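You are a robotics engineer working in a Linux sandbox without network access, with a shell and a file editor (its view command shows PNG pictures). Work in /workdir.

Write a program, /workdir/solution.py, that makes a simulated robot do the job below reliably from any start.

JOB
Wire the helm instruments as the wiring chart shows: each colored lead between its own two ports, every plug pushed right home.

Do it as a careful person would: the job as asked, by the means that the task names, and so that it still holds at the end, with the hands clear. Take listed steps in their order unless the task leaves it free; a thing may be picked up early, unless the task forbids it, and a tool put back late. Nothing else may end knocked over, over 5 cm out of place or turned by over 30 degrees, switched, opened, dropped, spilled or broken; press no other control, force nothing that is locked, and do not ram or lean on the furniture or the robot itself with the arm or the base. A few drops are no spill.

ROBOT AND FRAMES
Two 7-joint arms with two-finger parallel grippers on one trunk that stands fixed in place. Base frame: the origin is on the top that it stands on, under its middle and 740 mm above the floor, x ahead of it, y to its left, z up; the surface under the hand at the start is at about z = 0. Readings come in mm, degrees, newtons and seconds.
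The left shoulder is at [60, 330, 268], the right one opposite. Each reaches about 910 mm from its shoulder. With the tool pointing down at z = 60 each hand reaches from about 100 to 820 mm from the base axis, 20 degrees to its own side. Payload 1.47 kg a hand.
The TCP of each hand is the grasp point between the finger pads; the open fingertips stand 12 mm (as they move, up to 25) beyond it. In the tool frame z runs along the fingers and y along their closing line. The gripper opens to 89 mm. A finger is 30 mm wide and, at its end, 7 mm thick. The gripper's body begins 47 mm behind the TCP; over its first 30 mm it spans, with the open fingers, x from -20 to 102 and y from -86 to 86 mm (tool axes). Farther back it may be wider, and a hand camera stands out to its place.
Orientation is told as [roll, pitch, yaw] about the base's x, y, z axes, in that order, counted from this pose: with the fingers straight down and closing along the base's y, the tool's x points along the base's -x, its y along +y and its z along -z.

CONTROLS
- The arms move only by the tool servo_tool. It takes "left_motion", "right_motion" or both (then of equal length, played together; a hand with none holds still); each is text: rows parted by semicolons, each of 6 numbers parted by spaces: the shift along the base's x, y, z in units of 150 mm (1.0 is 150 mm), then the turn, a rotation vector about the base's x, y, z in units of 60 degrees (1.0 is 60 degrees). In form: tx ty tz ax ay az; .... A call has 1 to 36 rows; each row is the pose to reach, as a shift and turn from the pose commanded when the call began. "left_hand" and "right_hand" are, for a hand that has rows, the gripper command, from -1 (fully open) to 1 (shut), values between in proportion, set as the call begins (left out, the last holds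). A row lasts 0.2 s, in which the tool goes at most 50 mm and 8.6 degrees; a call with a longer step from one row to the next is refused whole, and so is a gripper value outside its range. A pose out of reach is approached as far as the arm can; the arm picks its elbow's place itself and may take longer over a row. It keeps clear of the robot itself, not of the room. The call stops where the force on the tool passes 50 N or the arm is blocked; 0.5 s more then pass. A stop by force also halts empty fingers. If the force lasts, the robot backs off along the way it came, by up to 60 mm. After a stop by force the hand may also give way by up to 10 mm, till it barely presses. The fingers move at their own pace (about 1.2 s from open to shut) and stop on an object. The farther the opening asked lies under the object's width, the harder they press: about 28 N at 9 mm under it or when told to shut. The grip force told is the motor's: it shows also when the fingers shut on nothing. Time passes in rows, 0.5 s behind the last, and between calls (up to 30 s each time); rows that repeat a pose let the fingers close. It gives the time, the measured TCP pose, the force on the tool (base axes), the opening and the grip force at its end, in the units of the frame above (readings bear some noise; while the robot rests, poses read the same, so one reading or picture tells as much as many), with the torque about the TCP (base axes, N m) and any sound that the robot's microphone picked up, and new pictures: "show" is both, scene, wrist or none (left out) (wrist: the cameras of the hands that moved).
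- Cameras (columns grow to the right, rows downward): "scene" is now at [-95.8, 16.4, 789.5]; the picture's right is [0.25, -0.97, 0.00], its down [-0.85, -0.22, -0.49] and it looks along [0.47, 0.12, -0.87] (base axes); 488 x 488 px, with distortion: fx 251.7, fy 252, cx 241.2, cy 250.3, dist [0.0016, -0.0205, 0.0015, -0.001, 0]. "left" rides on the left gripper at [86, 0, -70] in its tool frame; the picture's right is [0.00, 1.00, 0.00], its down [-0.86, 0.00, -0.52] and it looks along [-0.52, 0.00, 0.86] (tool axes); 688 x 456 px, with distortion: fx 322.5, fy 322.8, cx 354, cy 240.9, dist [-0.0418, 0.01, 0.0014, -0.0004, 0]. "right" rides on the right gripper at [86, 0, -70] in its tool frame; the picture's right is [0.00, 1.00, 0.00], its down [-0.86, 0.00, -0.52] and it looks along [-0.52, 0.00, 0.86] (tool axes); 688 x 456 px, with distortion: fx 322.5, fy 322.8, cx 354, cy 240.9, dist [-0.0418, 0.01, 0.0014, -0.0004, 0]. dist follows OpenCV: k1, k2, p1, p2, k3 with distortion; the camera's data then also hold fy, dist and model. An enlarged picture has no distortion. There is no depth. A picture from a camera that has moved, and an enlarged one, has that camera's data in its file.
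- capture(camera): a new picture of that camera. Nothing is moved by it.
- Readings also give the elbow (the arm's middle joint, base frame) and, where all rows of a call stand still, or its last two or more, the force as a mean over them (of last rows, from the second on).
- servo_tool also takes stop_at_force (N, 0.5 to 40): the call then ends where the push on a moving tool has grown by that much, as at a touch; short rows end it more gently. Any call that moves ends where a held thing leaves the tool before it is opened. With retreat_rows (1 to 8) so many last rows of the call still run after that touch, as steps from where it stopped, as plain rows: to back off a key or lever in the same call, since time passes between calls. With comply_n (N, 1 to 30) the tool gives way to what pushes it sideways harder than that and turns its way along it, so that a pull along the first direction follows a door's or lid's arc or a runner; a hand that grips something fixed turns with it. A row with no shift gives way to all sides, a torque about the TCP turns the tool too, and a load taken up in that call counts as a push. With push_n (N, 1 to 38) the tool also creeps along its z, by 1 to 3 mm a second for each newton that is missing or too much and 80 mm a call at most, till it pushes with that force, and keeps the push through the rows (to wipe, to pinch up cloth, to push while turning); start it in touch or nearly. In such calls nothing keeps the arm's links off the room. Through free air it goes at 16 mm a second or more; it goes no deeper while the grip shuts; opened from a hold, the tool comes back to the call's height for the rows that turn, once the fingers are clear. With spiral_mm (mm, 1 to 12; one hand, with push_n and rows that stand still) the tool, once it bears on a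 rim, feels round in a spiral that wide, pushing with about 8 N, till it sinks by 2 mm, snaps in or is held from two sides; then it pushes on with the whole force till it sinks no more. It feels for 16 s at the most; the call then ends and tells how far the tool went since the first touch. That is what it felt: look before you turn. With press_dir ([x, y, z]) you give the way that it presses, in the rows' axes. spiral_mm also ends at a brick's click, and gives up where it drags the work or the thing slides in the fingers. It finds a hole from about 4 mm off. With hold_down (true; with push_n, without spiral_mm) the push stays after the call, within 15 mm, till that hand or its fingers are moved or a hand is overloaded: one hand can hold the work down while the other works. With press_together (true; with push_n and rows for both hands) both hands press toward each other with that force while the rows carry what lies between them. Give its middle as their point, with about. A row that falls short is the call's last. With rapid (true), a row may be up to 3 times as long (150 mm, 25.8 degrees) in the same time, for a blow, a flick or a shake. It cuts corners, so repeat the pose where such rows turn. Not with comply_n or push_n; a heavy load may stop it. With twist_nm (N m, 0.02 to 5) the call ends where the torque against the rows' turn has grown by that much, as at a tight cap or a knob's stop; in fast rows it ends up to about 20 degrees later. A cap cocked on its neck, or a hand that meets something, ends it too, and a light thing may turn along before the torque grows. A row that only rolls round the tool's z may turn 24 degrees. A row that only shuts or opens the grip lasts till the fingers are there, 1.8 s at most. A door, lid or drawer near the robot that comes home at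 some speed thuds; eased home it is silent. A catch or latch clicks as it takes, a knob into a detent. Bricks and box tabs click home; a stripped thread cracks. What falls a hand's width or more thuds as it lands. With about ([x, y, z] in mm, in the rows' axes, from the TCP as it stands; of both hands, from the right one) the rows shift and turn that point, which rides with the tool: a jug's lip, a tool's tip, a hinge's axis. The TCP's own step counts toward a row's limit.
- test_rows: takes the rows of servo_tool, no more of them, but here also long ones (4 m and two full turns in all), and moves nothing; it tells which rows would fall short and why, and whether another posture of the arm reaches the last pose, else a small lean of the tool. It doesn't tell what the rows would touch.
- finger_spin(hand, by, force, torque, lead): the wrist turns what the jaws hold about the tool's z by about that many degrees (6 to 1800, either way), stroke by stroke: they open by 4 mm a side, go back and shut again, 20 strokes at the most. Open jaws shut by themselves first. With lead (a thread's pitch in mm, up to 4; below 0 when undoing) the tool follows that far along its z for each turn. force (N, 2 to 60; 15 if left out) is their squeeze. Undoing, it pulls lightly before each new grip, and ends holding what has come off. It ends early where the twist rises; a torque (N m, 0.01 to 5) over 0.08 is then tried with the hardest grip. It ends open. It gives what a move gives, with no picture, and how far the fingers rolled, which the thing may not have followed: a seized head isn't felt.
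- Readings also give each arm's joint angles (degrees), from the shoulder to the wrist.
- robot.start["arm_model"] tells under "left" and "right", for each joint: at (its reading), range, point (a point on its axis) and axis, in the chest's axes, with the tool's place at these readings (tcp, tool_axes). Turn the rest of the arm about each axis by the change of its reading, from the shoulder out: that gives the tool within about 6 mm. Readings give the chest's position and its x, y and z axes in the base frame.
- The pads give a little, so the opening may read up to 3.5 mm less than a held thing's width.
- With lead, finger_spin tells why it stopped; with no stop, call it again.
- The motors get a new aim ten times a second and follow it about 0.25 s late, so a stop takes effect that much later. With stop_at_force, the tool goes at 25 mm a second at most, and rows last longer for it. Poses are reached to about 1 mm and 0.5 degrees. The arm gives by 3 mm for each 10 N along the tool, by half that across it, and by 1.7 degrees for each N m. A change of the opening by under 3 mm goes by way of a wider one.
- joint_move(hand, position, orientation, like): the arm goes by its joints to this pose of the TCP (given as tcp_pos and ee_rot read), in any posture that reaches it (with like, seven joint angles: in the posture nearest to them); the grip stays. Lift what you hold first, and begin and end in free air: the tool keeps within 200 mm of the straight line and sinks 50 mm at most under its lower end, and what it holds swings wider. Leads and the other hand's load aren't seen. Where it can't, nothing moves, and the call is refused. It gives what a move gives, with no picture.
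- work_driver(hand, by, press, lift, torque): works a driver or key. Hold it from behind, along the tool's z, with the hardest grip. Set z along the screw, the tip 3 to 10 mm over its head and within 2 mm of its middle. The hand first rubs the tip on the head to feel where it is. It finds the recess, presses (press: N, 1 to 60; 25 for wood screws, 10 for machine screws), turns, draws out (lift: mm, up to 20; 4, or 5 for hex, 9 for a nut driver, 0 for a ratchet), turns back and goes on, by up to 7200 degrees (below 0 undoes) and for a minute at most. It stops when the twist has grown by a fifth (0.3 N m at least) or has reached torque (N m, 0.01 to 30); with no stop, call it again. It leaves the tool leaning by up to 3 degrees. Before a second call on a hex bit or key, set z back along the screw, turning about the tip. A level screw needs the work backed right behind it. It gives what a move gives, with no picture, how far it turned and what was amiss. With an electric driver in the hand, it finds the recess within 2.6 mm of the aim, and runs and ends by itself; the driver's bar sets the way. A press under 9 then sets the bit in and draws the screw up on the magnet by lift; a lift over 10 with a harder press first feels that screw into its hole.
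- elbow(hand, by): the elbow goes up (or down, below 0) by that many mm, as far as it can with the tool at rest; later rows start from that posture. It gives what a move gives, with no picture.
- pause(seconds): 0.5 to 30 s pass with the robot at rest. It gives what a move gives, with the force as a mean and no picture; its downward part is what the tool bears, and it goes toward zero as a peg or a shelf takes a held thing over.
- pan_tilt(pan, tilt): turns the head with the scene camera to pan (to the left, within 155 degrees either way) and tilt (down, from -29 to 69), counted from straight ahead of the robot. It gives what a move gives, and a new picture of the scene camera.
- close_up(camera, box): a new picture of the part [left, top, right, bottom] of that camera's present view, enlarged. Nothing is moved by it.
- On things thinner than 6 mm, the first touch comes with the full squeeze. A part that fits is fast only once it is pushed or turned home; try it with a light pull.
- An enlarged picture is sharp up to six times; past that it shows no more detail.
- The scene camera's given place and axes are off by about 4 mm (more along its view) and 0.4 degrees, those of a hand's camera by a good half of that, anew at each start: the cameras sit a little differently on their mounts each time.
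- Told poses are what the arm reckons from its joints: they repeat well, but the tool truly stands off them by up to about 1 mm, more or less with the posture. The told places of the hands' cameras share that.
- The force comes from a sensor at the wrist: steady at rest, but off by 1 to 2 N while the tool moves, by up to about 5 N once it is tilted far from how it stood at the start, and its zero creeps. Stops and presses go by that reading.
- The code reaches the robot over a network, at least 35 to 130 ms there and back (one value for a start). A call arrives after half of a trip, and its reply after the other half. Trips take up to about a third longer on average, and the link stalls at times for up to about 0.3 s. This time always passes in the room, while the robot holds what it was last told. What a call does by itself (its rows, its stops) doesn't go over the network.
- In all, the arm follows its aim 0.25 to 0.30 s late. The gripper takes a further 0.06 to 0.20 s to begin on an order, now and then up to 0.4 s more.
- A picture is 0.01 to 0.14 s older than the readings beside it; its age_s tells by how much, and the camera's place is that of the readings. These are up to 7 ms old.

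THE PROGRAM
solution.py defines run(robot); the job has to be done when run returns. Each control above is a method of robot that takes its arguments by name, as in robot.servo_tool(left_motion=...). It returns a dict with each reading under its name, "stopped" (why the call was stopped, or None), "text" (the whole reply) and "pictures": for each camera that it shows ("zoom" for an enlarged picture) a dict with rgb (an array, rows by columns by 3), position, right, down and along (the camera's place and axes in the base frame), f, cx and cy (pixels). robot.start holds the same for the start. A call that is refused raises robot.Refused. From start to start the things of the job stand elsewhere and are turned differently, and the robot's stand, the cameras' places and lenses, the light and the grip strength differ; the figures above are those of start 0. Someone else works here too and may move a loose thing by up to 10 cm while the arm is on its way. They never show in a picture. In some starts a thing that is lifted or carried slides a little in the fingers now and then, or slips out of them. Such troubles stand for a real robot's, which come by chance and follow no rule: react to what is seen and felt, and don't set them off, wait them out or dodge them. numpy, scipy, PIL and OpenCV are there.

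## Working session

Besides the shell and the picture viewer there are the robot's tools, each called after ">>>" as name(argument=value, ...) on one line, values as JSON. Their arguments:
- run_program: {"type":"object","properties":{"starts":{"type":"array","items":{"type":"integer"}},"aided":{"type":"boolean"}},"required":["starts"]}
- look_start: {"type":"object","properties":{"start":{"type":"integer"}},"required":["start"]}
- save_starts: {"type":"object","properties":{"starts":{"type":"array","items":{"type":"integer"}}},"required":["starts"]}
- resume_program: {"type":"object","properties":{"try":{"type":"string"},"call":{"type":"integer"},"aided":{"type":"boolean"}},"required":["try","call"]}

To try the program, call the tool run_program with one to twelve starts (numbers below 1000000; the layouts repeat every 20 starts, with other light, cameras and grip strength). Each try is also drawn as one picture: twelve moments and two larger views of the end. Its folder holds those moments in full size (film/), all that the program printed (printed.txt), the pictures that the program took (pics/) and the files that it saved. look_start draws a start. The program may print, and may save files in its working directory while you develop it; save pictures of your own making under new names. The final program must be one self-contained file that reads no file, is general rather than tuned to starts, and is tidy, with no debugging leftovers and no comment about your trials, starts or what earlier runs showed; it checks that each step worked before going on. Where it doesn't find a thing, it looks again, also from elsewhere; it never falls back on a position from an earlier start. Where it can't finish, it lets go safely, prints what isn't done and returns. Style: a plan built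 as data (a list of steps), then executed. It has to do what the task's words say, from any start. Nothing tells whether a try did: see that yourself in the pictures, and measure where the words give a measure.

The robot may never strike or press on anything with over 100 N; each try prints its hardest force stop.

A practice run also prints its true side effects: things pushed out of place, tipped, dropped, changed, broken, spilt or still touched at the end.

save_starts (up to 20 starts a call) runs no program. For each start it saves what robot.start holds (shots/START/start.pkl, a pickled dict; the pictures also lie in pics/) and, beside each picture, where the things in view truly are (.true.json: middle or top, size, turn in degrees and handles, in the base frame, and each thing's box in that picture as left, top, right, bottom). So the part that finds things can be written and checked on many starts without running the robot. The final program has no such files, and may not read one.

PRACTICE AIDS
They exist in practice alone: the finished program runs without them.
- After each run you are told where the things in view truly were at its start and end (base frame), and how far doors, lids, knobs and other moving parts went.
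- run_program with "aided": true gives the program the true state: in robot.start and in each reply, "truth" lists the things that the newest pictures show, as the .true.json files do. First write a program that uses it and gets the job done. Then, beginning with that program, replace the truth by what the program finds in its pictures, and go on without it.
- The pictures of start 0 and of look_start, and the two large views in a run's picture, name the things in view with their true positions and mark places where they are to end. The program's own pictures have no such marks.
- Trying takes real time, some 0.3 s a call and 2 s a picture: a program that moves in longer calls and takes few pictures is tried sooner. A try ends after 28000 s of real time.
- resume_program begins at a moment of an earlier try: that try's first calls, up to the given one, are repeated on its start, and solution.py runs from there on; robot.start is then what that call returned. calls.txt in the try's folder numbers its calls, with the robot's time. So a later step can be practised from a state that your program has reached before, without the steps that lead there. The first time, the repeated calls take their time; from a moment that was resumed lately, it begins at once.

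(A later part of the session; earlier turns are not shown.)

View /workdir/tmp/sc2.png

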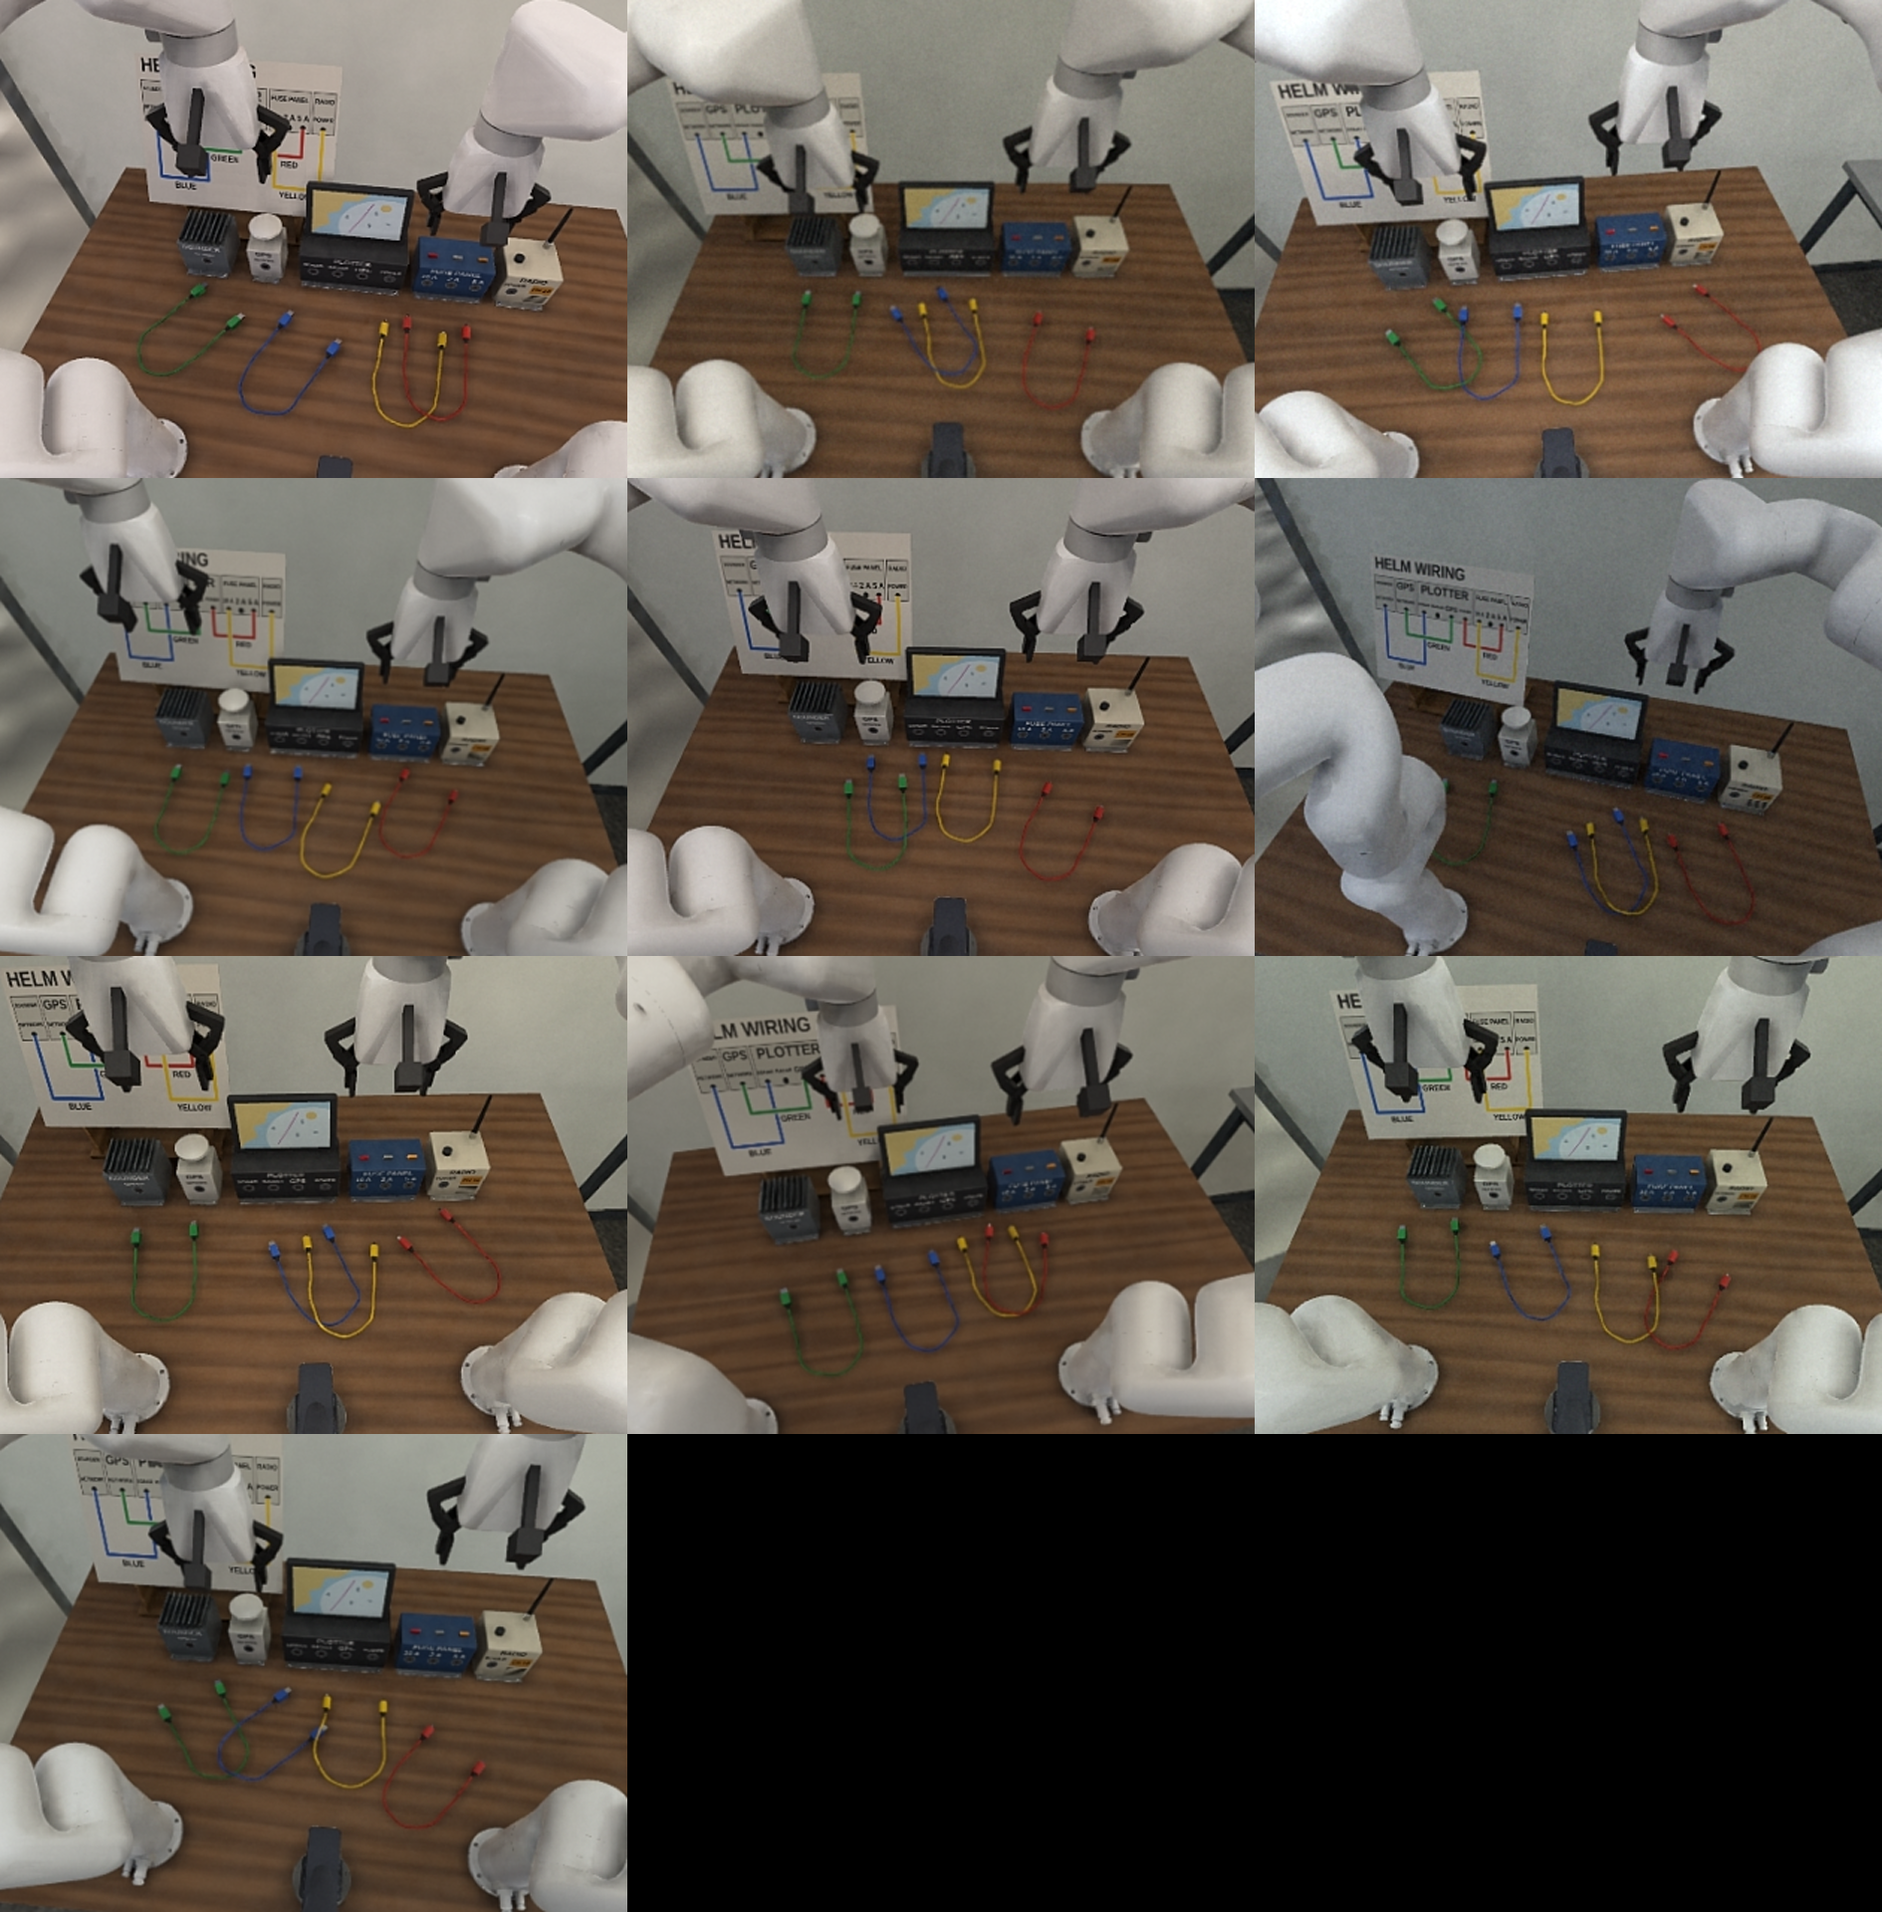

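View /workdir/runs/003_start6/pics/000_left.png

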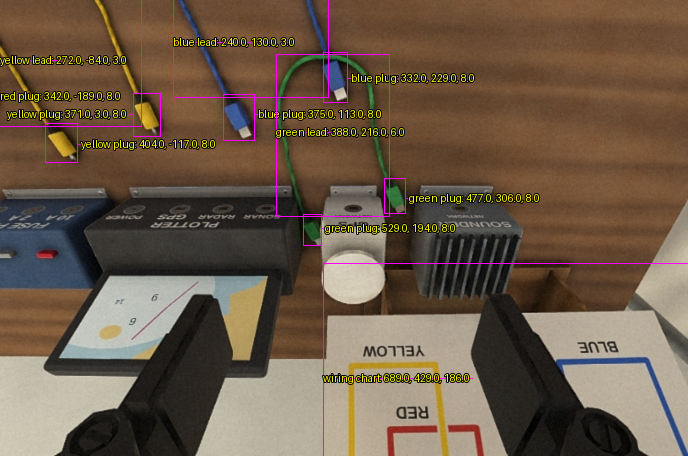

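```bash
cd /workdir; mkdir -p dev; cat > dev/lib0.py <<'EOF'
import pickle, time
import numpy as np, cv2
from scipy.spatial.transform import Rotation as Rot
DOWN = np.diag([-1.0, 1.0, -1.0])
def turn(yaw=0.0, lean=0.0, roll=0.0):
    return Rot.from_euler('xyz', [roll, -lean, yaw], degrees=True)
class Rig:
    def __init__(s, robot):
        s.robot = robot; s.last = dict(robot.start); s.n = 0
    def note(s, r):
        s.last.update(r); return r
    def pos(s, h): return np.array(s.last[h + '_tcp_pos'], float)
    def rot(s, h): return Rot.from_euler('xyz', s.last[h + '_ee_rot'], degrees=True)
    def rows(s, h, p, R, n):
        d = np.asarray(p, float) - s.pos(h); w = (R * s.rot(h).inv()).as_rotvec(degrees=True)
        return [np.r_[d * k / n / 150, w * k / n / 60] for k in range(1, n + 1)]
    def move(s, h, p=None, R=None, step=40, rstep=7, grip=None, hold=0, **kw):
        p = s.pos(h) if p is None else np.asarray(p, float); R = s.rot(h) if R is None else R
        n = int(max(1, np.ceil(np.linalg.norm(p - s.pos(h)) / step), np.ceil(np.degrees((R * s.rot(h).inv()).magnitude()) / rstep)))
        n = min(n, 36 - hold)
        rows = s.rows(h, p, R, n); rows += [rows[-1]] * hold
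        kw[h + '_motion'] = '; '.join(' '.join('%.5f' % v for v in r) for r in rows)
        if grip is not None: kw[h + '_hand'] = grip
        r = s.note(s.robot.servo_tool(**kw))
        print('move', h, np.round(p, 1), '->', r[h + '_tcp_pos'], r[h + '_ee_rot'], 'F', r[h + '_contact_force'], 'T', r[h+'_ft_torque'], 'gap', r[h + '_finger_gap'], r[h + '_grasp_force'], 'stop', r['stopped'], 't', r['t'])
        return r
    def snap(s, cam, name, box=None):
        if box is None: r = s.robot.capture(camera=cam); pic = r['pictures'][cam]
        else: r = s.robot.close_up(camera=cam, box=[int(v) for v in box]); pic = r['pictures']['zoom']
        pic = dict(pic); pic['state'] = {k: v for k, v in s.last.items() if k not in ('pictures', 'arm_model')}; pic['truth'] = r.get('truth')
        pickle.dump(pic, open(name + '.pkl', 'wb'))
        return pic
def project(pic, P):
    P = np.atleast_2d(P) - pic['position']
    c = np.c_[P @ pic['right'], P @ pic['down'], P @ pic['along']]
    K = np.array([[pic['f'], 0, pic['cx']], [0, pic.get('fy', pic['f']), pic['cy']], [0, 0, 1]])
    return cv2.projectPoints(c, np.zeros(3), np.zeros(3), K, np.array(pic.get('dist', np.zeros(5)), float))[0][:, 0]
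EOF
cat dev/lib0.py > solution.py; cat >> solution.py <<'EOF'
def run(robot):
    g = Rig(robot)
    print(robot.start.get('truth'))
    t0=time.time()
    g.move('left', [250, 560, 300], turn(30))
    print(time.time()-t0)
    g.snap('scene', 'scene')
    p = g.snap('scene', 'chart', [100, 55, 250, 185]); print({k: v for k, v in p.items() if k not in ('rgb','state','truth')}, p['rgb'].shape)
    print(time.time()-t0)
    for i, y in enumerate([-250, -110, 100]):
        r = g.move('right', [400, y, 110], turn(0, 35))
        g.snap('right', 'r%d' % i)
        g.snap('right', 'rz%d' % i, [354-115, 240-76, 354+115, 240+76])
    print(r['text'])
    g.move('right', [425, 58, 70], turn(0, 0))
    p = g.snap('right', 'yp'); u, v = project(p, [418, 58, 8])[0]
    g.snap('right', 'ypz', [u-90, v-60, u+90, v+60])
    g.move('right', [350, -200, 200], turn(0, 0))
    for i, y in enumerate([420, 290, 190]):
        r = g.move('left', [400, y, 110], turn(0, 35))
        g.snap('left', 'l%d' % i)
        g.snap('left', 'lz%d' % i, [354-115, 240-76, 354+115, 240+76])
    g.move('left', [400, 302, 70], turn(0, 0))
    p = g.snap('left', 'bp'); u, v = project(p, [393, 302, 8])[0]
    g.snap('left', 'bpz', [u-90, v-60, u+90, v+60])
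    g.move('left', [393, 330, 70], turn(-90, 25))
    p = g.snap('left', 'bs'); u, v = project(p, [393, 302, 8])[0]
    g.snap('left', 'bsz', [u-90, v-60, u+90, v+60])
    g.move('left', [400, 86, 70], turn(-90, 25))
    p = g.snap('left', 'ys'); u, v = project(p, [418, 58, 8])[0]
    g.snap('left', 'ysz', [u-90, v-60, u+90, v+60])
    print(time.time()-t0)
EOF
```

```text
(no output)
```

>>> run_program(starts=[0], aided=true)

```text
start 0: the program ran to its end; ended at 26 s after 34 calls; force stops 0; side effects: none; picture: runs/004_start0/film.png
truly, at the start (base frame, mm): blue lead middle [275.0, 235.0, 3.0]; blue plug middle [393.0, 302.0, 8.0], turned -88.0 degrees; blue plug middle [399.0, 178.0, 8.0], turned -88.0 degrees; green lead middle [292.0, 455.0, 3.0]; green plug middle [415.0, 514.0, 8.0], turned -91.0 degrees; green plug middle [412.0, 390.0, 8.0], turned -91.0 degrees; red lead middle [178.0, -161.0, 3.0]; red plug middle [303.0, -111.0, 8.0], turned -95.0 degrees; red plug middle [291.0, -234.0, 8.0], turned -95.0 degrees; yellow lead middle [292.0, 10.0, 3.0]; yellow plug middle [418.0, 58.0, 8.0], turned -96.0 degrees; yellow plug middle [404.0, -65.0, 8.0], turned -96.0 degrees
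truly, at the end (base frame, mm): blue lead middle [275.0, 235.0, 3.0]; blue plug middle [393.0, 302.0, 8.0], turned -88.0 degrees; blue plug middle [399.0, 178.0, 8.0], turned -88.0 degrees; green lead middle [292.0, 455.0, 3.0]; green plug middle [415.0, 514.0, 8.0], turned -91.0 degrees; green plug middle [412.0, 390.0, 8.0], turned -91.0 degrees; red lead middle [178.0, -161.0, 3.0]; red plug middle [303.0, -111.0, 8.0], turned -95.0 degrees; red plug middle [291.0, -234.0, 8.0], turned -95.0 degrees; yellow lead middle [292.0, 10.0, 3.0]; yellow plug middle [418.0, 58.0, 8.0], turned -96.0 degrees; yellow plug middle [404.0, -65.0, 8.0], turned -96.0 degrees; wiring chart middle [681.0, 469.0, 186.0], turned -85.0 degrees
 'along': array([ 0.4719,  0.1209, -0.8733]), 'f': 805.2, 'cx': 459.1, 'cy': 666.7, 'age_s': 0.129} (488, 488, 3)
2.2593648433685303
move right [ 400. -250.  110.] -> [400.2, -250.1, 109.8] [-0.2, -35.1, 0.1] F [-0.2, 0.1, 0.1] T [-0.02, -0.02, -0.01] gap 88.8 0.0 stop None t 4.7
move right [ 400. -110.  110.] -> [400.3, -110.7, 109.9] [0.3, -35.0, -0.4] F [-0.1, 0.1, 0.1] T [-0.02, -0.01, -0.01] gap 88.8 0.1 stop None t 7.2
move right [400. 100. 110.] -> [399.7, 99.9, 109.9] [-0.1, -34.9, 0.1] F [-0.1, 0.1, 0.0] T [-0.01, -0.02, -0.01] gap 88.8 0.0 stop None t 9.5
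t: 9.5
left_tcp_pos: [249.9, 560.4, 299.8]
left_ee_rot: [0.0, 0.0, 30.1]
left_contact_force: [0.1, 0.2, 0.0]
left_ft_torque: [-0.03, 0.02, 0.0]
left_finger_gap: 88.8
left_grasp_force: 0.1
left_joint angles: [29.6, -67.4, -45.1, 132.4, -42.1, 102.8, -152.7]
left_elbow: [-143.9, 489.0, 414.9]
right_tcp_pos: [399.7, 99.9, 109.9]
right_ee_rot: [-0.1, -34.9, 0.1]
right_contact_force: [-0.1, 0.1, 0.0]
right_ft_torque: [-0.01, -0.02, -0.01]
right_finger_gap: 88.8
right_grasp_force: 0.0
right_joint angles: [-62.1, -31.9, 118.7, 126.9, -10.2, 20.5, -106.3]
right_elbow: [17.9, -153.0, 504.0]
right joints allow a turn about the tool's z of: [140.0, -90.0]
chest position: [-0.2, -0.0, 267.7]
chest axes: [[1.0, 0.0, 0.0], [0.0, 1.0, 0.0], [0.0, 0.0, 1.0]]
head pan, tilt: [14.4, 60.8]
move right [425.  58.  70.] -> [424.1, 58.8, 70.5] [0.0, 0.1, 0.3] F [-0.5, 0.1, 0.0] T [-0.02, -0.07, 0.0] gap 88.8 0.0 stop None t 11.4
move right [ 350. -200.  200.] -> [351.0, -199.5, 199.7] [0.0, 0.0, -0.3] F [-0.1, 0.0, 0.1] T [-0.02, 0.0, 0.01] gap 88.8 0.1 stop None t 14.7
move left [400. 420. 110.] -> [400.6, 419.5, 110.2] [0.1, -34.9, -0.1] F [0.3, -0.3, 0.1] T [0.05, 0.05, 0.03] gap 88.8 0.0 stop None t 16.7
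move left [400. 290. 110.] -> [399.4, 290.1, 110.0] [0.2, -35.1, 0.1] F [0.3, -0.7, 0.1] T [0.08, 0.04, 0.06] gap 88.8 0.1 stop None t 18.4
move left [400. 190. 110.] -> [399.9, 190.1, 110.1] [-0.1, -35.1, -0.2] F [0.4, -0.5, 0.3] T [0.06, 0.08, 0.04] gap 88.8 0.1 stop None t 20.0
move left [400. 302.  70.] -> [400.4, 302.5, 70.2] [-0.1, 0.1, -0.1] F [-0.1, 0.3, 0.1] T [-0.04, -0.01, 0.0] gap 88.8 0.1 stop None t 22.0
move left [393. 330.  70.] -> [396.7, 315.9, 69.6] [-5.7, -12.5, -44.0] F [0.0, 0.2, 0.2] T [-0.03, 0.02, 0.0] gap 88.8 0.1 stop None t 24.5
move left [400.  86.  70.] -> [396.5, 303.5, 70.4] [-5.5, -13.0, -45.5] F [0.0, -0.1, 0.2] T [0.01, 0.01, 0.0] gap 88.8 0.1 stop None t 25.6
28.035714149475098
```

```bash
cd /workdir; ls runs/004_start0 runs/004_start0/*/; cat runs/004_start0/calls.txt | cut -c1-200 | tail -12; cat > dev/mont.py <<'EOF'
import sys,pickle,cv2,numpy as np
def load(f):
    if f.endswith('.pkl'): return pickle.load(open(f,'rb'))['rgb'][:,:,::-1].copy()
    return cv2.imread(f)
def mont(files,out,cols=3,rot=True,scale=1.0,gamma=1.0):
    ims=[]
    for f in files:
        im=load(f) if isinstance(f,str) else f
        if rot: im=im[::-1,::-1].copy()
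        if gamma!=1: im=(255*(im/255.)**gamma).astype(np.uint8)
        if scale!=1: im=cv2.resize(im,None,fx=scale,fy=scale,interpolation=cv2.INTER_AREA if scale<1 else cv2.INTER_CUBIC)
        if isinstance(f,str): cv2.putText(im,f.split('/')[-1],(4,14),0,0.5,(0,255,255),1)
        ims.append(im)
    H=max(i.shape[0] for i in ims);W=max(i.shape[1] for i in ims)
    cols=min(cols,len(ims))
    rows=-(-len(ims)//cols);M=np.zeros((rows*H,cols*W,3),np.uint8)
    for k,i in enumerate(ims): M[k//cols*H:k//cols*H+i.shape[0],k%cols*W:k%cols*W+i.shape[1]]=i
    cv2.imwrite(out,M)
if __name__=='__main__':
    a=sys.argv; mont(a[5:],a[1],int(a[2]),a[3]=='1',float(a[4]),0.75)
EOF
d=runs/004_start0; f=$(dirname $(find $d -name r0.pkl)); python3 dev/mont.py tmp/m.png 3 1 0.9 $f/r[012].pkl $f/rz[012].pkl $f/lz[012].pkl; python3 dev/mont.py tmp/m2.png 3 1 0.9 $f/yp.pkl $f/ypz.pkl $f/bpz.pkl $f/bs.pkl $f/bsz.pkl; python3 dev/mont.py tmp/m3.png 1 0 1.3 $f/chart.pkl
```

```text
runs/004_start0:
bp.pkl
bpz.pkl
bs.pkl
bsz.pkl
calls.txt
chart.pkl
film
film.png
l0.pkl
l1.pkl
l2.pkl
lz0.pkl
lz1.pkl
lz2.pkl
pics
printed.txt
r0.pkl
r1.pkl
r2.pkl
rz0.pkl
rz1.pkl
rz2.pkl
scene.pkl
solution.py
yp.pkl
ypz.pkl
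ys.pkl
ysz.pkl

runs/004_start0/film/:
00_0s.png
01_2s.png
02_2s.png
03_7s.png
04_7s.png
05_15s.png
06_15s.png
07_20s.png
08_20s.png
09_26s.png
10_26s.png
11_26s.png

runs/004_start0/pics/:
000_left.json
000_left.png
000_right.json
000_right.png
000_scene.json
000_scene.png
002_scene.json
002_scene.png
003_zoom.json
003_zoom.png
005_right.json
005_right.png
006_zoom.json
006_zoom.png
009_right.json
009_right.png
010_zoom.json
010_zoom.png
012_right.json
012_right.png
013_zoom.json
013_zoom.png
015_right.json
015_right.png
016_zoom.json
016_zoom.png
020_left.json
020_left.png
021_zoom.json
021_zoom.png
023_left.json
023_left.png
024_zoom.json
024_zoom.png
027_left.json
027_left.png
028_zoom.json
028_zoom.png
030_left.json
030_left.png
031_zoom.json
031_zoom.png
033_left.json
033_left.png
034_zoom.json
034_zoom.png
037_left.json
037_left.png
038_zoom.json
038_zoom.png
23 20.0 s servo_tool
24 20.1 s capture
25 20.2 s close_up
26 22.0 s servo_tool
27 22.1 s capture
28 22.2 s close_up
29 24.5 s servo_tool
30 24.6 s capture
31 24.8 s close_up
32 25.6 s servo_tool
33 25.7 s capture
34 25.8 s close_up
```

View /workdir/tmp/m.png

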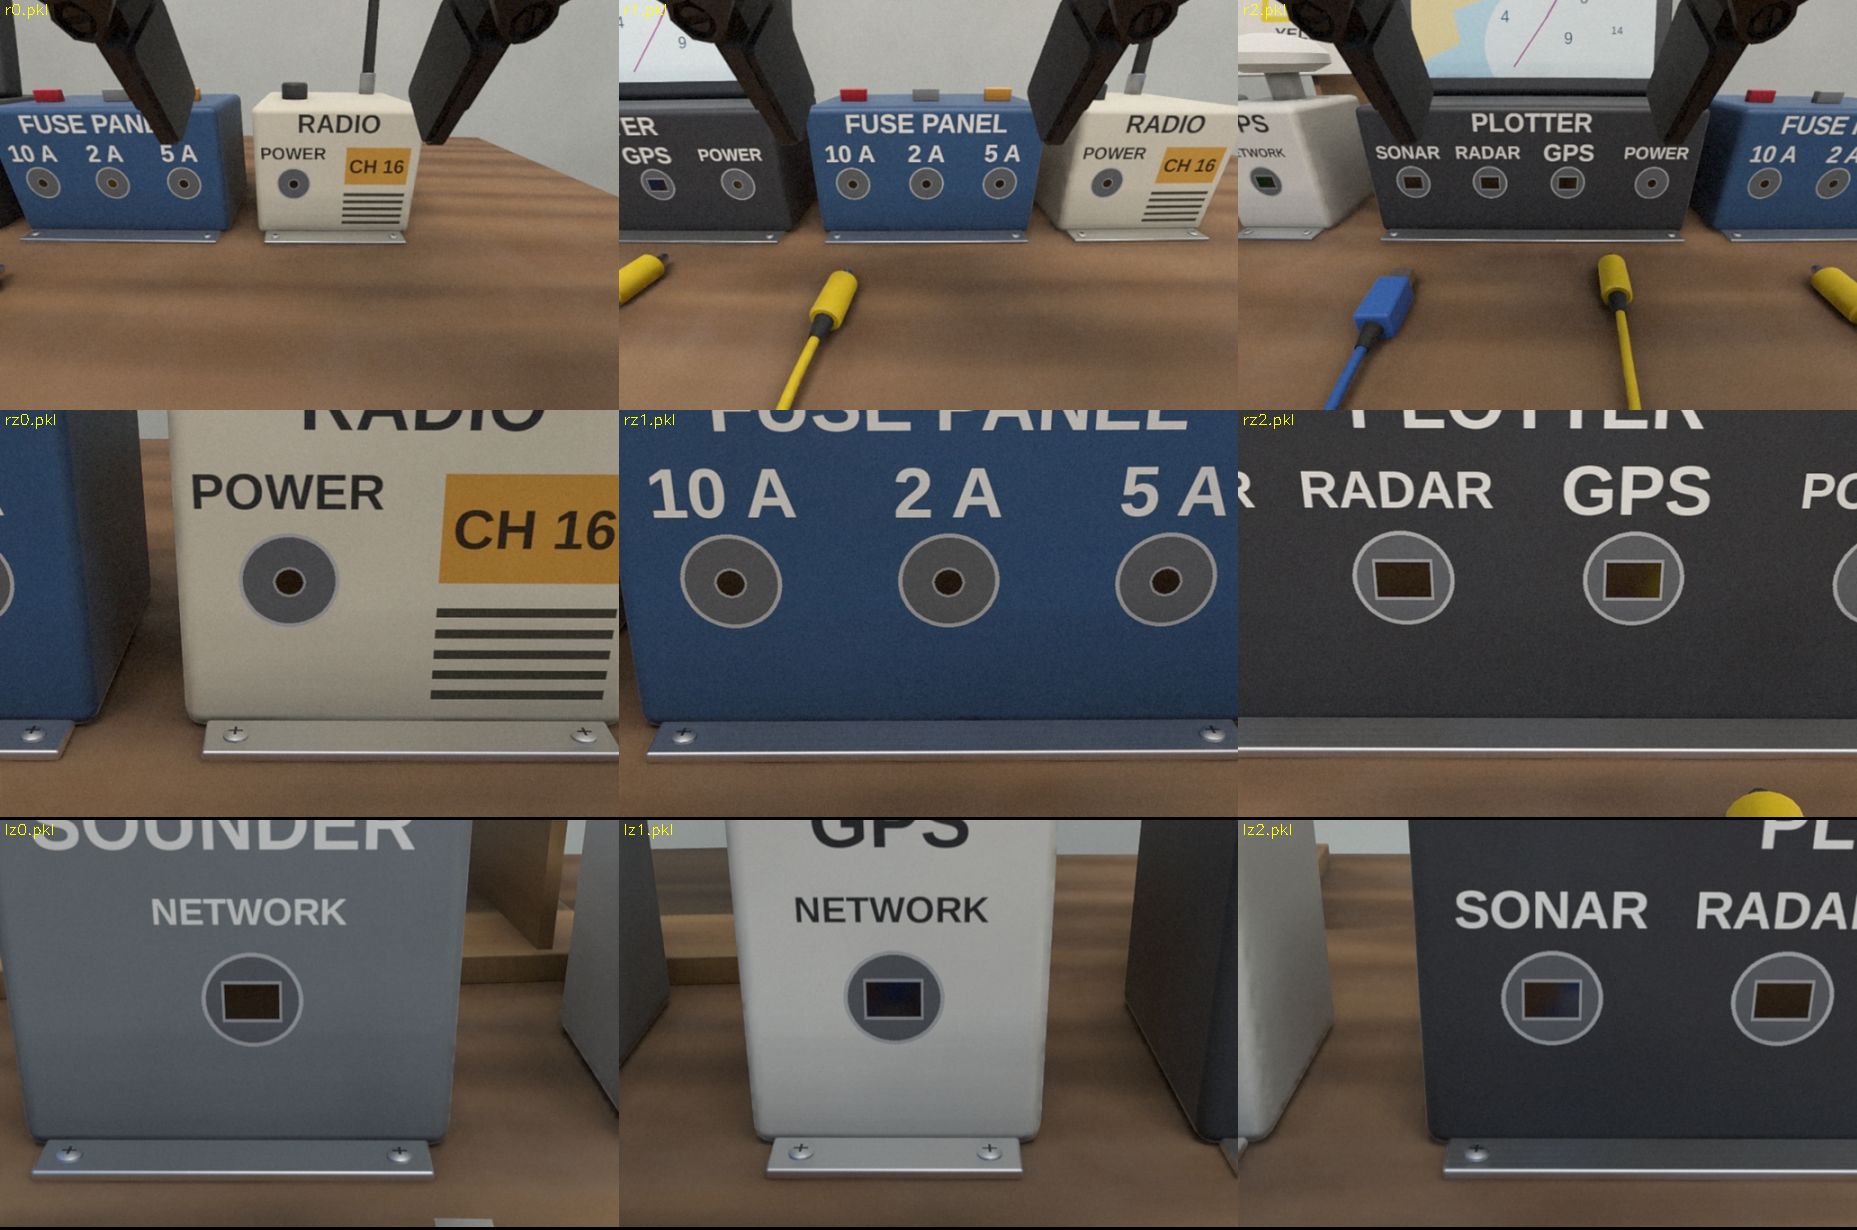

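View /workdir/tmp/m2.png

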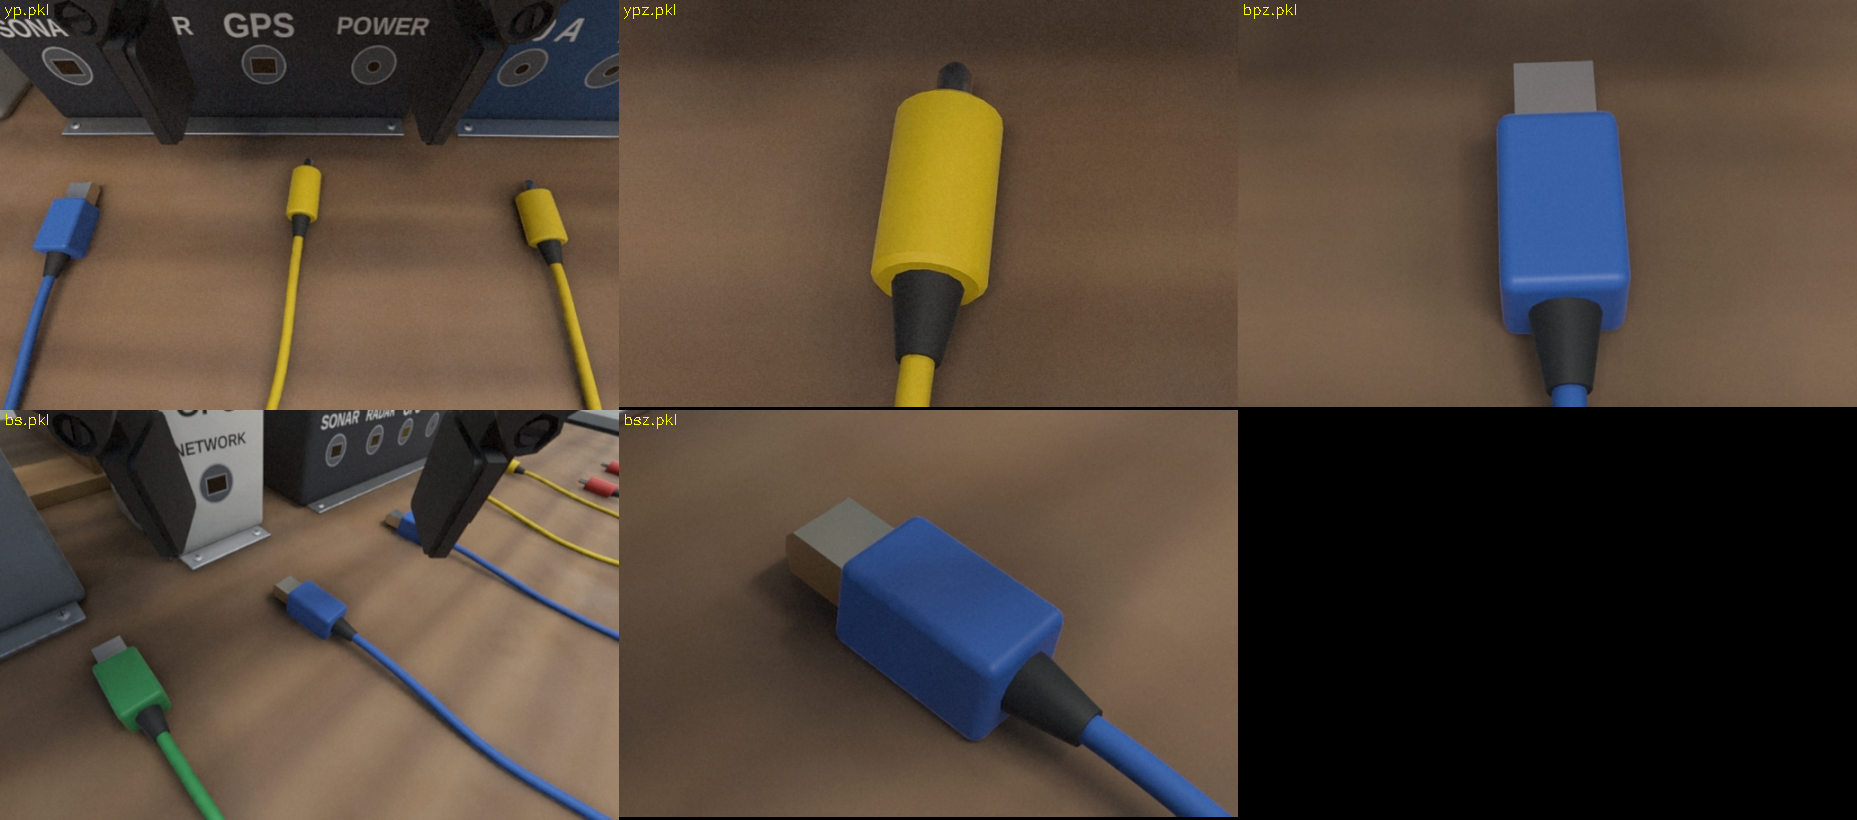

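View /workdir/tmp/m3.png

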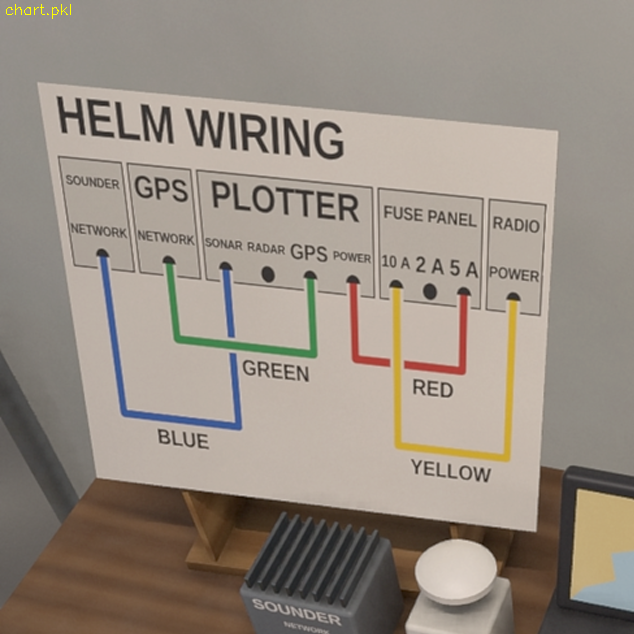

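```bash
cd /workdir; cat > dev/geo.py <<'EOF'
import pickle,numpy as np,cv2
from scipy.optimize import least_squares
from scipy import ndimage as ndi
from lib0 import project
def L(f): return pickle.load(open(f,'rb'))
def rays(pic,uv):
    K=np.array([[pic['f'],0,pic['cx']],[0,pic.get('fy',pic['f']),pic['cy']],[0,0,1]])
    n=cv2.undistortPoints(np.array(uv,float).reshape(-1,1,2),K,np.array(pic.get('dist',np.zeros(5)),float))[:,0]
    d=n[:,:1]*pic['right']+n[:,1:]*pic['down']+pic['along']
    return d/np.linalg.norm(d,axis=1,keepdims=True)
def onplane(pic,uv,ax,val):
    d=rays(pic,uv);return pic['position']+d*((val-pic['position'][ax])/d[:,ax])[:,None]
def tri(obs):
    A=np.zeros((3,3));b=np.zeros(3)
    for pic,uv in obs:
        d=rays(pic,uv)[0];M=np.eye(3)-np.outer(d,d);A+=M;b+=M@pic['position']
    P=np.linalg.solve(A,b);return P,[np.round(project(p,P)[0]-uv,1) for p,uv in obs]
EOF
cd dev; python3 -c "
from geo import *
np.set_printoptions(precision=2,suppress=True)
d='../runs/004_start0/'
P={k:L(d+k+'.pkl') for k in 'r0 r1 r2 rz0 rz1 rz2 lz0 lz1 lz2 l0 l1 l2 yp ypz bpz bsz bs bp'.split()}
print(P['rz0']['rgb'].shape,{k:v for k,v in P['rz0'].items() if k not in('rgb','state','truth')})
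def m(k,x,y):
    H,W=P[k]['rgb'].shape[:2]; return P[k],np.array([W-1-(x%619+.5)/.9+.5,H-1-(y%410+.5)/.9+.5])
print('10A',tri([m('r0',43,183),m('r1',852,184),m('r2',1764,183),m('rz1',731,582)]))
print('5A',tri([m('r0',184,184),m('r1',999,183),m('rz1',1166,580)]))
print('radio',tri([m('rz0',289,581),m('r1',1106,183)]))
print('gps',tri([m('rz2',1633,580),m('r1',657,184)]))
X=tri([m('r0',43,183),m('r1',852,184),m('r2',1764,183),m('rz1',731,582)])[0][0]
for n,a in dict(ringL=('rz1',898,581),ringR=('rz1',1000,581),holeL=('rz1',935,582),holeR=('rz1',962,582),rect0=('rz2',1606,562),rect1=('rz2',1661,597),radiotop=('r0',254,100),radiotopR=('r0',420,100),fusetop=('r1',812,105),plottop=('r2',1358,108),sonar=('lz2',1552,999),radar=('lz2',1783,999),gps=('lz1',893,998),sounder=('lz0',252,1001),pw=('r2',1651,183)).items():
    print(n,onplane(*m(*a),0,X))
print('flange',onplane(*m('rz1',900,753),2,2))
print('net: tipTL',tri([m('bpz',1514,63),m('bsz',789,535)]),'tipTR',tri([m('bpz',1592,61),m('bsz',849,497)]))
for a in [(1497,117),(1616,114),(1503,285),(1630,282)]: print(onplane(*m('bpz',*a),2,15))
for a in [(897,115),(1003,122),(871,270),(989,285),(938,80),(972,80),(892,283),(963,290),(896,355),(939,358),(898,380),(933,380),(955,62)]: print('y',onplane(*m('ypz',*a),2,8))
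"; grep -h -o '{"name": "wiring chart[^}]*}' ../shots/*/pics/000_scene.true.json
```

```text
(452, 688, 3) {'position': array([ 290.1, -250.5,  118.9]), 'right': array([-0.,  1., -0.]), 'down': array([0.4 , 0.  , 0.91]), 'along': array([ 0.91, -0.  , -0.4 ]), 'f': 953.2, 'cx': 343.7, 'cy': 229.1, 'age_s': 0.106}
10A (array([480.26, -64.29,  42.25]), [array([0.4, 0.9]), array([-0.3,  0. ]), array([ 0.2, -0.2]), array([-0.4, -2.1])])
5A (array([ 480.96, -168.44,   41.81]), [array([0. , 1.3]), array([-0. , -0.5]), array([-0. , -2.4])])
radio (array([ 480.45, -245.96,   41.98]), [array([-0. , -0.6]), array([-0. ,  0.2])])
gps (array([479.91,  78.44,  42.87]), [array([0. , 1.2]), array([ 0. , -0.4])])
ringL [[ 480.26 -104.14   42.77]]
ringR [[ 480.26 -128.5    42.63]]
holeL [[ 480.26 -112.97   42.46]]
holeR [[ 480.26 -119.43   42.42]]
rect0 [[480.26  84.99  47.04]]
rect1 [[480.26  71.46  38.05]]
radiotop [[ 480.26 -222.03   98.46]]
radiotopR [[ 480.26 -327.01   99.01]]
fusetop [[480.26 -43.71  96.53]]
plottop [[480.26 215.3   94.04]]
sonar [[480.26 188.01  39.36]]
radar [[480.26 132.22  39.45]]
gps [[480.26 298.5   39.61]]
sounder [[480.26 433.33  39.48]]
pw [[480.26  18.42  42.21]]
flange [[ 468.48 -104.21    2.  ]]
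net: tipTL (array([416.97, 306.96,   8.18]), [array([ 0. , -1.8]), array([0.8, 1.4])]) tipTR (array([416.47, 295.09,   9.43]), [array([ 0. , -1.3]), array([0.5, 1. ])])
[[402.47 308.93  15.  ]]
[[402.98 292.18  15.  ]]
[[376.26 307.53  15.  ]]
[[376.68 291.23  15.  ]]
y [[433.35  62.16   8.  ]]
y [[432.13  46.33   8.  ]]
y [[407.4   65.27   8.  ]]
y [[405.17  49.11   8.  ]]
y [[439.88  56.01   8.  ]]
y [[439.89  50.82   8.  ]]
y [[405.43  62.34   8.  ]]
y [[404.41  52.66   8.  ]]
y [[394.92  61.6    8.  ]]
y [[394.52  55.95   8.  ]]
y [[391.45  61.28   8.  ]]
y [[391.47  56.73   8.  ]]
y [[443.34  53.38   8.  ]]
{"name": "wiring chart", "centre": [693.0, 379.0, 186.0], "size": [420.0, 193.0, 371.0], "yaw": -91.0, "tilt": 0, "foot_top_z": [0.0, 371.0], "box": [109, 82, 233, 202]}
{"name": "wiring chart", "centre": [684.0, 154.0, 186.0], "size": [420.0, 193.0, 371.0], "yaw": -92.0, "tilt": 0, "foot_top_z": [0.0, 371.0], "box": [70, 82, 218, 212]}
{"name": "wiring chart", "centre": [685.0, 282.0, 186.0], "size": [420.0, 193.0, 371.0], "yaw": -84.0, "tilt": 0, "foot_top_z": [0.0, 371.0], "box": [107, 95, 240, 208]}
{"name": "wiring chart", "centre": [699.0, 459.0, 186.0], "size": [420.0, 193.0, 371.0], "yaw": -89.0, "tilt": 0, "foot_top_z": [0.0, 371.0], "box": [109, 50, 230, 182]}
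{"name": "wiring chart", "centre": [689.0, 429.0, 186.0], "size": [420.0, 193.0, 371.0], "yaw": -89.0, "tilt": 0, "foot_top_z": [0.0, 371.0], "box": [25, 72, 177, 199]}
{"name": "wiring chart", "centre": [690.0, 452.0, 186.0], "size": [420.0, 193.0, 371.0], "yaw": -91.0, "tilt": 0, "foot_top_z": [0.0, 371.0], "box": [110, 81, 227, 194]}
```

```bash
cd /workdir; cat dev/lib0.py > solution.py; cat >> solution.py <<'EOF'
def gapcmd(mm): return float(np.clip(1 - 2 * mm / 88.8, -1, 1))
def run(robot):
    g = Rig(robot)
    g.move('left', [300, 400, 250], turn(0))
    g.move('right', [300, -200, 200], turn(0))
    for h in ('left', 'right'):
        g.snap(h, h + '_f')
        g.snap(h, h + '_fa', [120, 270, 300, 390]); g.snap(h, h + '_fb', [410, 270, 590, 390])
    # table touch with several openings
    for h, xy in (('right', [380, -170]), ('left', [400, 240])):
        for lean in (0, 12):
          for gap in (16, 40):
            g.move(h, xy + [36], turn(0, lean), grip=gapcmd(gap), hold=5)
            r = g.move(h, xy + [15], turn(0, lean), step=1, stop_at_force=3)
            print(r['text'][:300])
            g.move(h, xy + [50])
        g.move(h, xy + [150])
    g.move('left', [300, 400, 250], turn(0))
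    for h, c, yaw in (('right', [404, -65], -6), ('left', [391, 302], 2)):
        for lean in (0, 12):
            R = turn(yaw, lean)
            d = np.array([np.cos(np.radians(yaw)), np.sin(np.radians(yaw)), 0])
            s, k = np.sin(np.radians(lean)), np.cos(np.radians(lean))
            p = np.r_[c, 25 * k + 15 * s + 1.5] + d * (14 - 3 - 15 * k - 25 * s)
            g.move(h, p + [0, 0, 40], R, grip=gapcmd(40), hold=3)
            g.snap(h, f'{h}{lean}_a')
            g.move(h, p, R, step=10, hold=1)
            g.snap(h, f'{h}{lean}_b')
            g.move(h, p, R, grip=1, hold=6)
            g.snap(h, f'{h}{lean}_c')
            g.snap(h, f'{h}{lean}_cz', [354 - 105, 240, 354 + 105, 380])
            g.move(h, p + [0, 0, 34], turn(0, lean), step=10, hold=1)
            pic = g.snap(h, f'{h}{lean}_d'); print(pic['truth'])
            g.snap(h, f'{h}{lean}_dz', [354 - 105, 240, 354 + 105, 380])
            g.move(h, p, R, step=10, hold=1)
            g.move(h, p, R, grip=gapcmd(40), hold=5)
            g.move(h, p + [0, 0, 40], R)
        g.move(h, [300, 400 if h == 'left' else -250, 250], turn(0))
EOF
```

```text
(no output)
```

>>> run_program(starts=[0], aided=true)

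```text
start 0: the program ran to its end; ended at 112 s after 89 calls; force stops 0; side effects: none; picture: runs/005_start0/film.png
truly, at the start (base frame, mm): blue lead middle [275.0, 235.0, 3.0]; blue plug middle [393.0, 302.0, 8.0], turned -88.0 degrees; blue plug middle [399.0, 178.0, 8.0], turned -88.0 degrees; green lead middle [292.0, 455.0, 3.0]; green plug middle [415.0, 514.0, 8.0], turned -91.0 degrees; green plug middle [412.0, 390.0, 8.0], turned -91.0 degrees; red lead middle [178.0, -161.0, 3.0]; red plug middle [303.0, -111.0, 8.0], turned -95.0 degrees; red plug middle [291.0, -234.0, 8.0], turned -95.0 degrees; yellow lead middle [292.0, 10.0, 3.0]; yellow plug middle [418.0, 58.0, 8.0], turned -96.0 degrees; yellow plug middle [404.0, -65.0, 8.0], turned -96.0 degrees
truly, at the end (base frame, mm): blue lead middle [275.0, 235.0, 3.0]; blue plug middle [393.0, 302.0, 8.0], turned -88.0 degrees; blue plug middle [399.0, 178.0, 8.0], turned -87.0 degrees; green lead middle [292.0, 455.0, 3.0]; green plug middle [415.0, 514.0, 8.0], turned -91.0 degrees; green plug middle [412.0, 390.0, 8.0], turned -91.0 degrees; red lead middle [178.0, -161.0, 3.0]; red plug middle [303.0, -111.0, 8.0], turned -95.0 degrees; red plug middle [291.0, -234.0, 8.0], turned -95.0 degrees; yellow lead middle [292.0, 8.0, 3.0]; yellow plug middle [418.0, 58.0, 8.0], turned -97.0 degrees; yellow plug middle [403.0, -65.0, 8.0], turned -96.0 degrees; wiring chart middle [681.0, 469.0, 186.0], turned -85.0 degrees
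ap 17.2 27.3 stop None t 105.8
[{'name': 'blue lead', 'centre': [277.0, 236.0, 12.0], 'corners': [[222.0, 277.0, 7.0], [233.0, 179.0, 2.0], [375.0, 177.0, 8.0], [370.0, 302.0, 42.0]], 'top_z': 42.0}, {'name': 'blue plug', 'centre': [394.0, 302.0, 42.0], 'size': [17.0, 16.0, 52.0], 'yaw': -90.0, 'tilt': 90, 'foot_top_z': [34.0, 50.0]}, {'name': 'blue plug', 'centre': [399.0, 178.0, 8.0], 'size': [17.0, 16.0, 52.0], 'yaw': -88.0, 'tilt': 90, 'foot_top_z': [0.0, 16.0]}, {'name': 'green lead', 'centre': [292.0, 455.0, 3.0], 'corners': [[235.0, 413.0, 2.0], [388.0, 391.0, 8.0], [391.0, 515.0, 8.0], [242.0, 502.0, 2.0]], 'top_z': 8.0}, {'name': 'green plug', 'centre': [415.0, 514.0, 8.0], 'size': [17.0, 16.0, 52.0], 'yaw': -91.0, 'tilt': 90, 'foot_top_z': [0.0, 16.0]}, {'name': 'green plug', 'centre': [412.0, 390.0, 8.0], 'size': [17.0, 16.0, 52.0], 'yaw': -91.0, 'tilt': 90, 'foot_top_z': [0.0, 16.0]}, {'name': 'red lead', 'centre': [178.0, -161.0, 3.0], 'corners': [[120.0, -198.0, 2.0], [269.0, -232.0, 8.0], [281.0, -109.0, 8.0], [127.0, -113.0, 2.0]], 'top_z': 8.0}, {'name': 'red plug', 'centre': [303.0, -111.0, 8.0], 'size': [16.0, 16.0, 48.0], 'yaw': -95.0, 'tilt': 90, 'foot_top_z': [0.0, 16.0]}, {'name': 'red plug', 'centre': [291.0, -234.0, 8.0], 'size': [16.0, 16.0, 48.0], 'yaw': -95.0, 'tilt': 90, 'foot_top_z': [0.0, 16.0]}, {'name': 'yellow lead', 'centre': [292.0, 8.0, 3.0], 'corners': [[233.0, -28.0, 2.0], [381.0, -63.0, 8.0], [396.0, 60.0, 8.0], [237.0, 54.0, 2.0]], 'top_z': 8.0}, {'name': 'yellow plug', 'centre': [418.0, 58.0, 8.0], 'size': [16.0, 16.0, 48.0], 'yaw': -97.0, 'tilt': 90, 'foot_top_z': [0.0, 16.0]}, {'name': 'yellow plug', 'centre': [403.0, -65.0, 8.0], 'size': [16.0, 16.0, 48.0], 'yaw': -96.0, 'tilt': 90, 'foot_top_z': [0.0, 16.0]}, {'name': 'wiring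 chart', 'centre': [681.0, 469.0, 186.0], 'size': [420.0, 193.0, 371.0], 'yaw': -85.0, 'tilt': 0, 'foot_top_z': [0.0, 371.0]}]
move left [382.1 301.7  29.1] -> [381.5, 302.2, 29.4] [-0.2, -12.0, 1.7] F [0.3, -0.3, -0.2] T [0.04, 0.04, 0.01] gap 17.2 28.2 stop None t 107.7
move left [382.1 301.7  29.1] -> [382.5, 301.2, 29.4] [-0.2, -12.0, 2.2] F [0.2, -0.2, 0.0] T [0.03, 0.03, 0.0] gap 39.9 0.0 stop None t 109.5
move left [382.1 301.7  69.1] -> [382.6, 301.7, 69.4] [0.1, -12.2, 2.2] F [0.6, -0.1, 0.2] T [0.04, 0.07, 0.0] gap 39.9 0.1 stop None t 110.3
move left [300. 400. 250.] -> [298.5, 400.3, 249.4] [-0.1, -0.1, -0.2] F [0.4, 0.5, 0.1] T [-0.06, 0.05, 0.0] gap 39.9 0.0 stop None t 112.2
```

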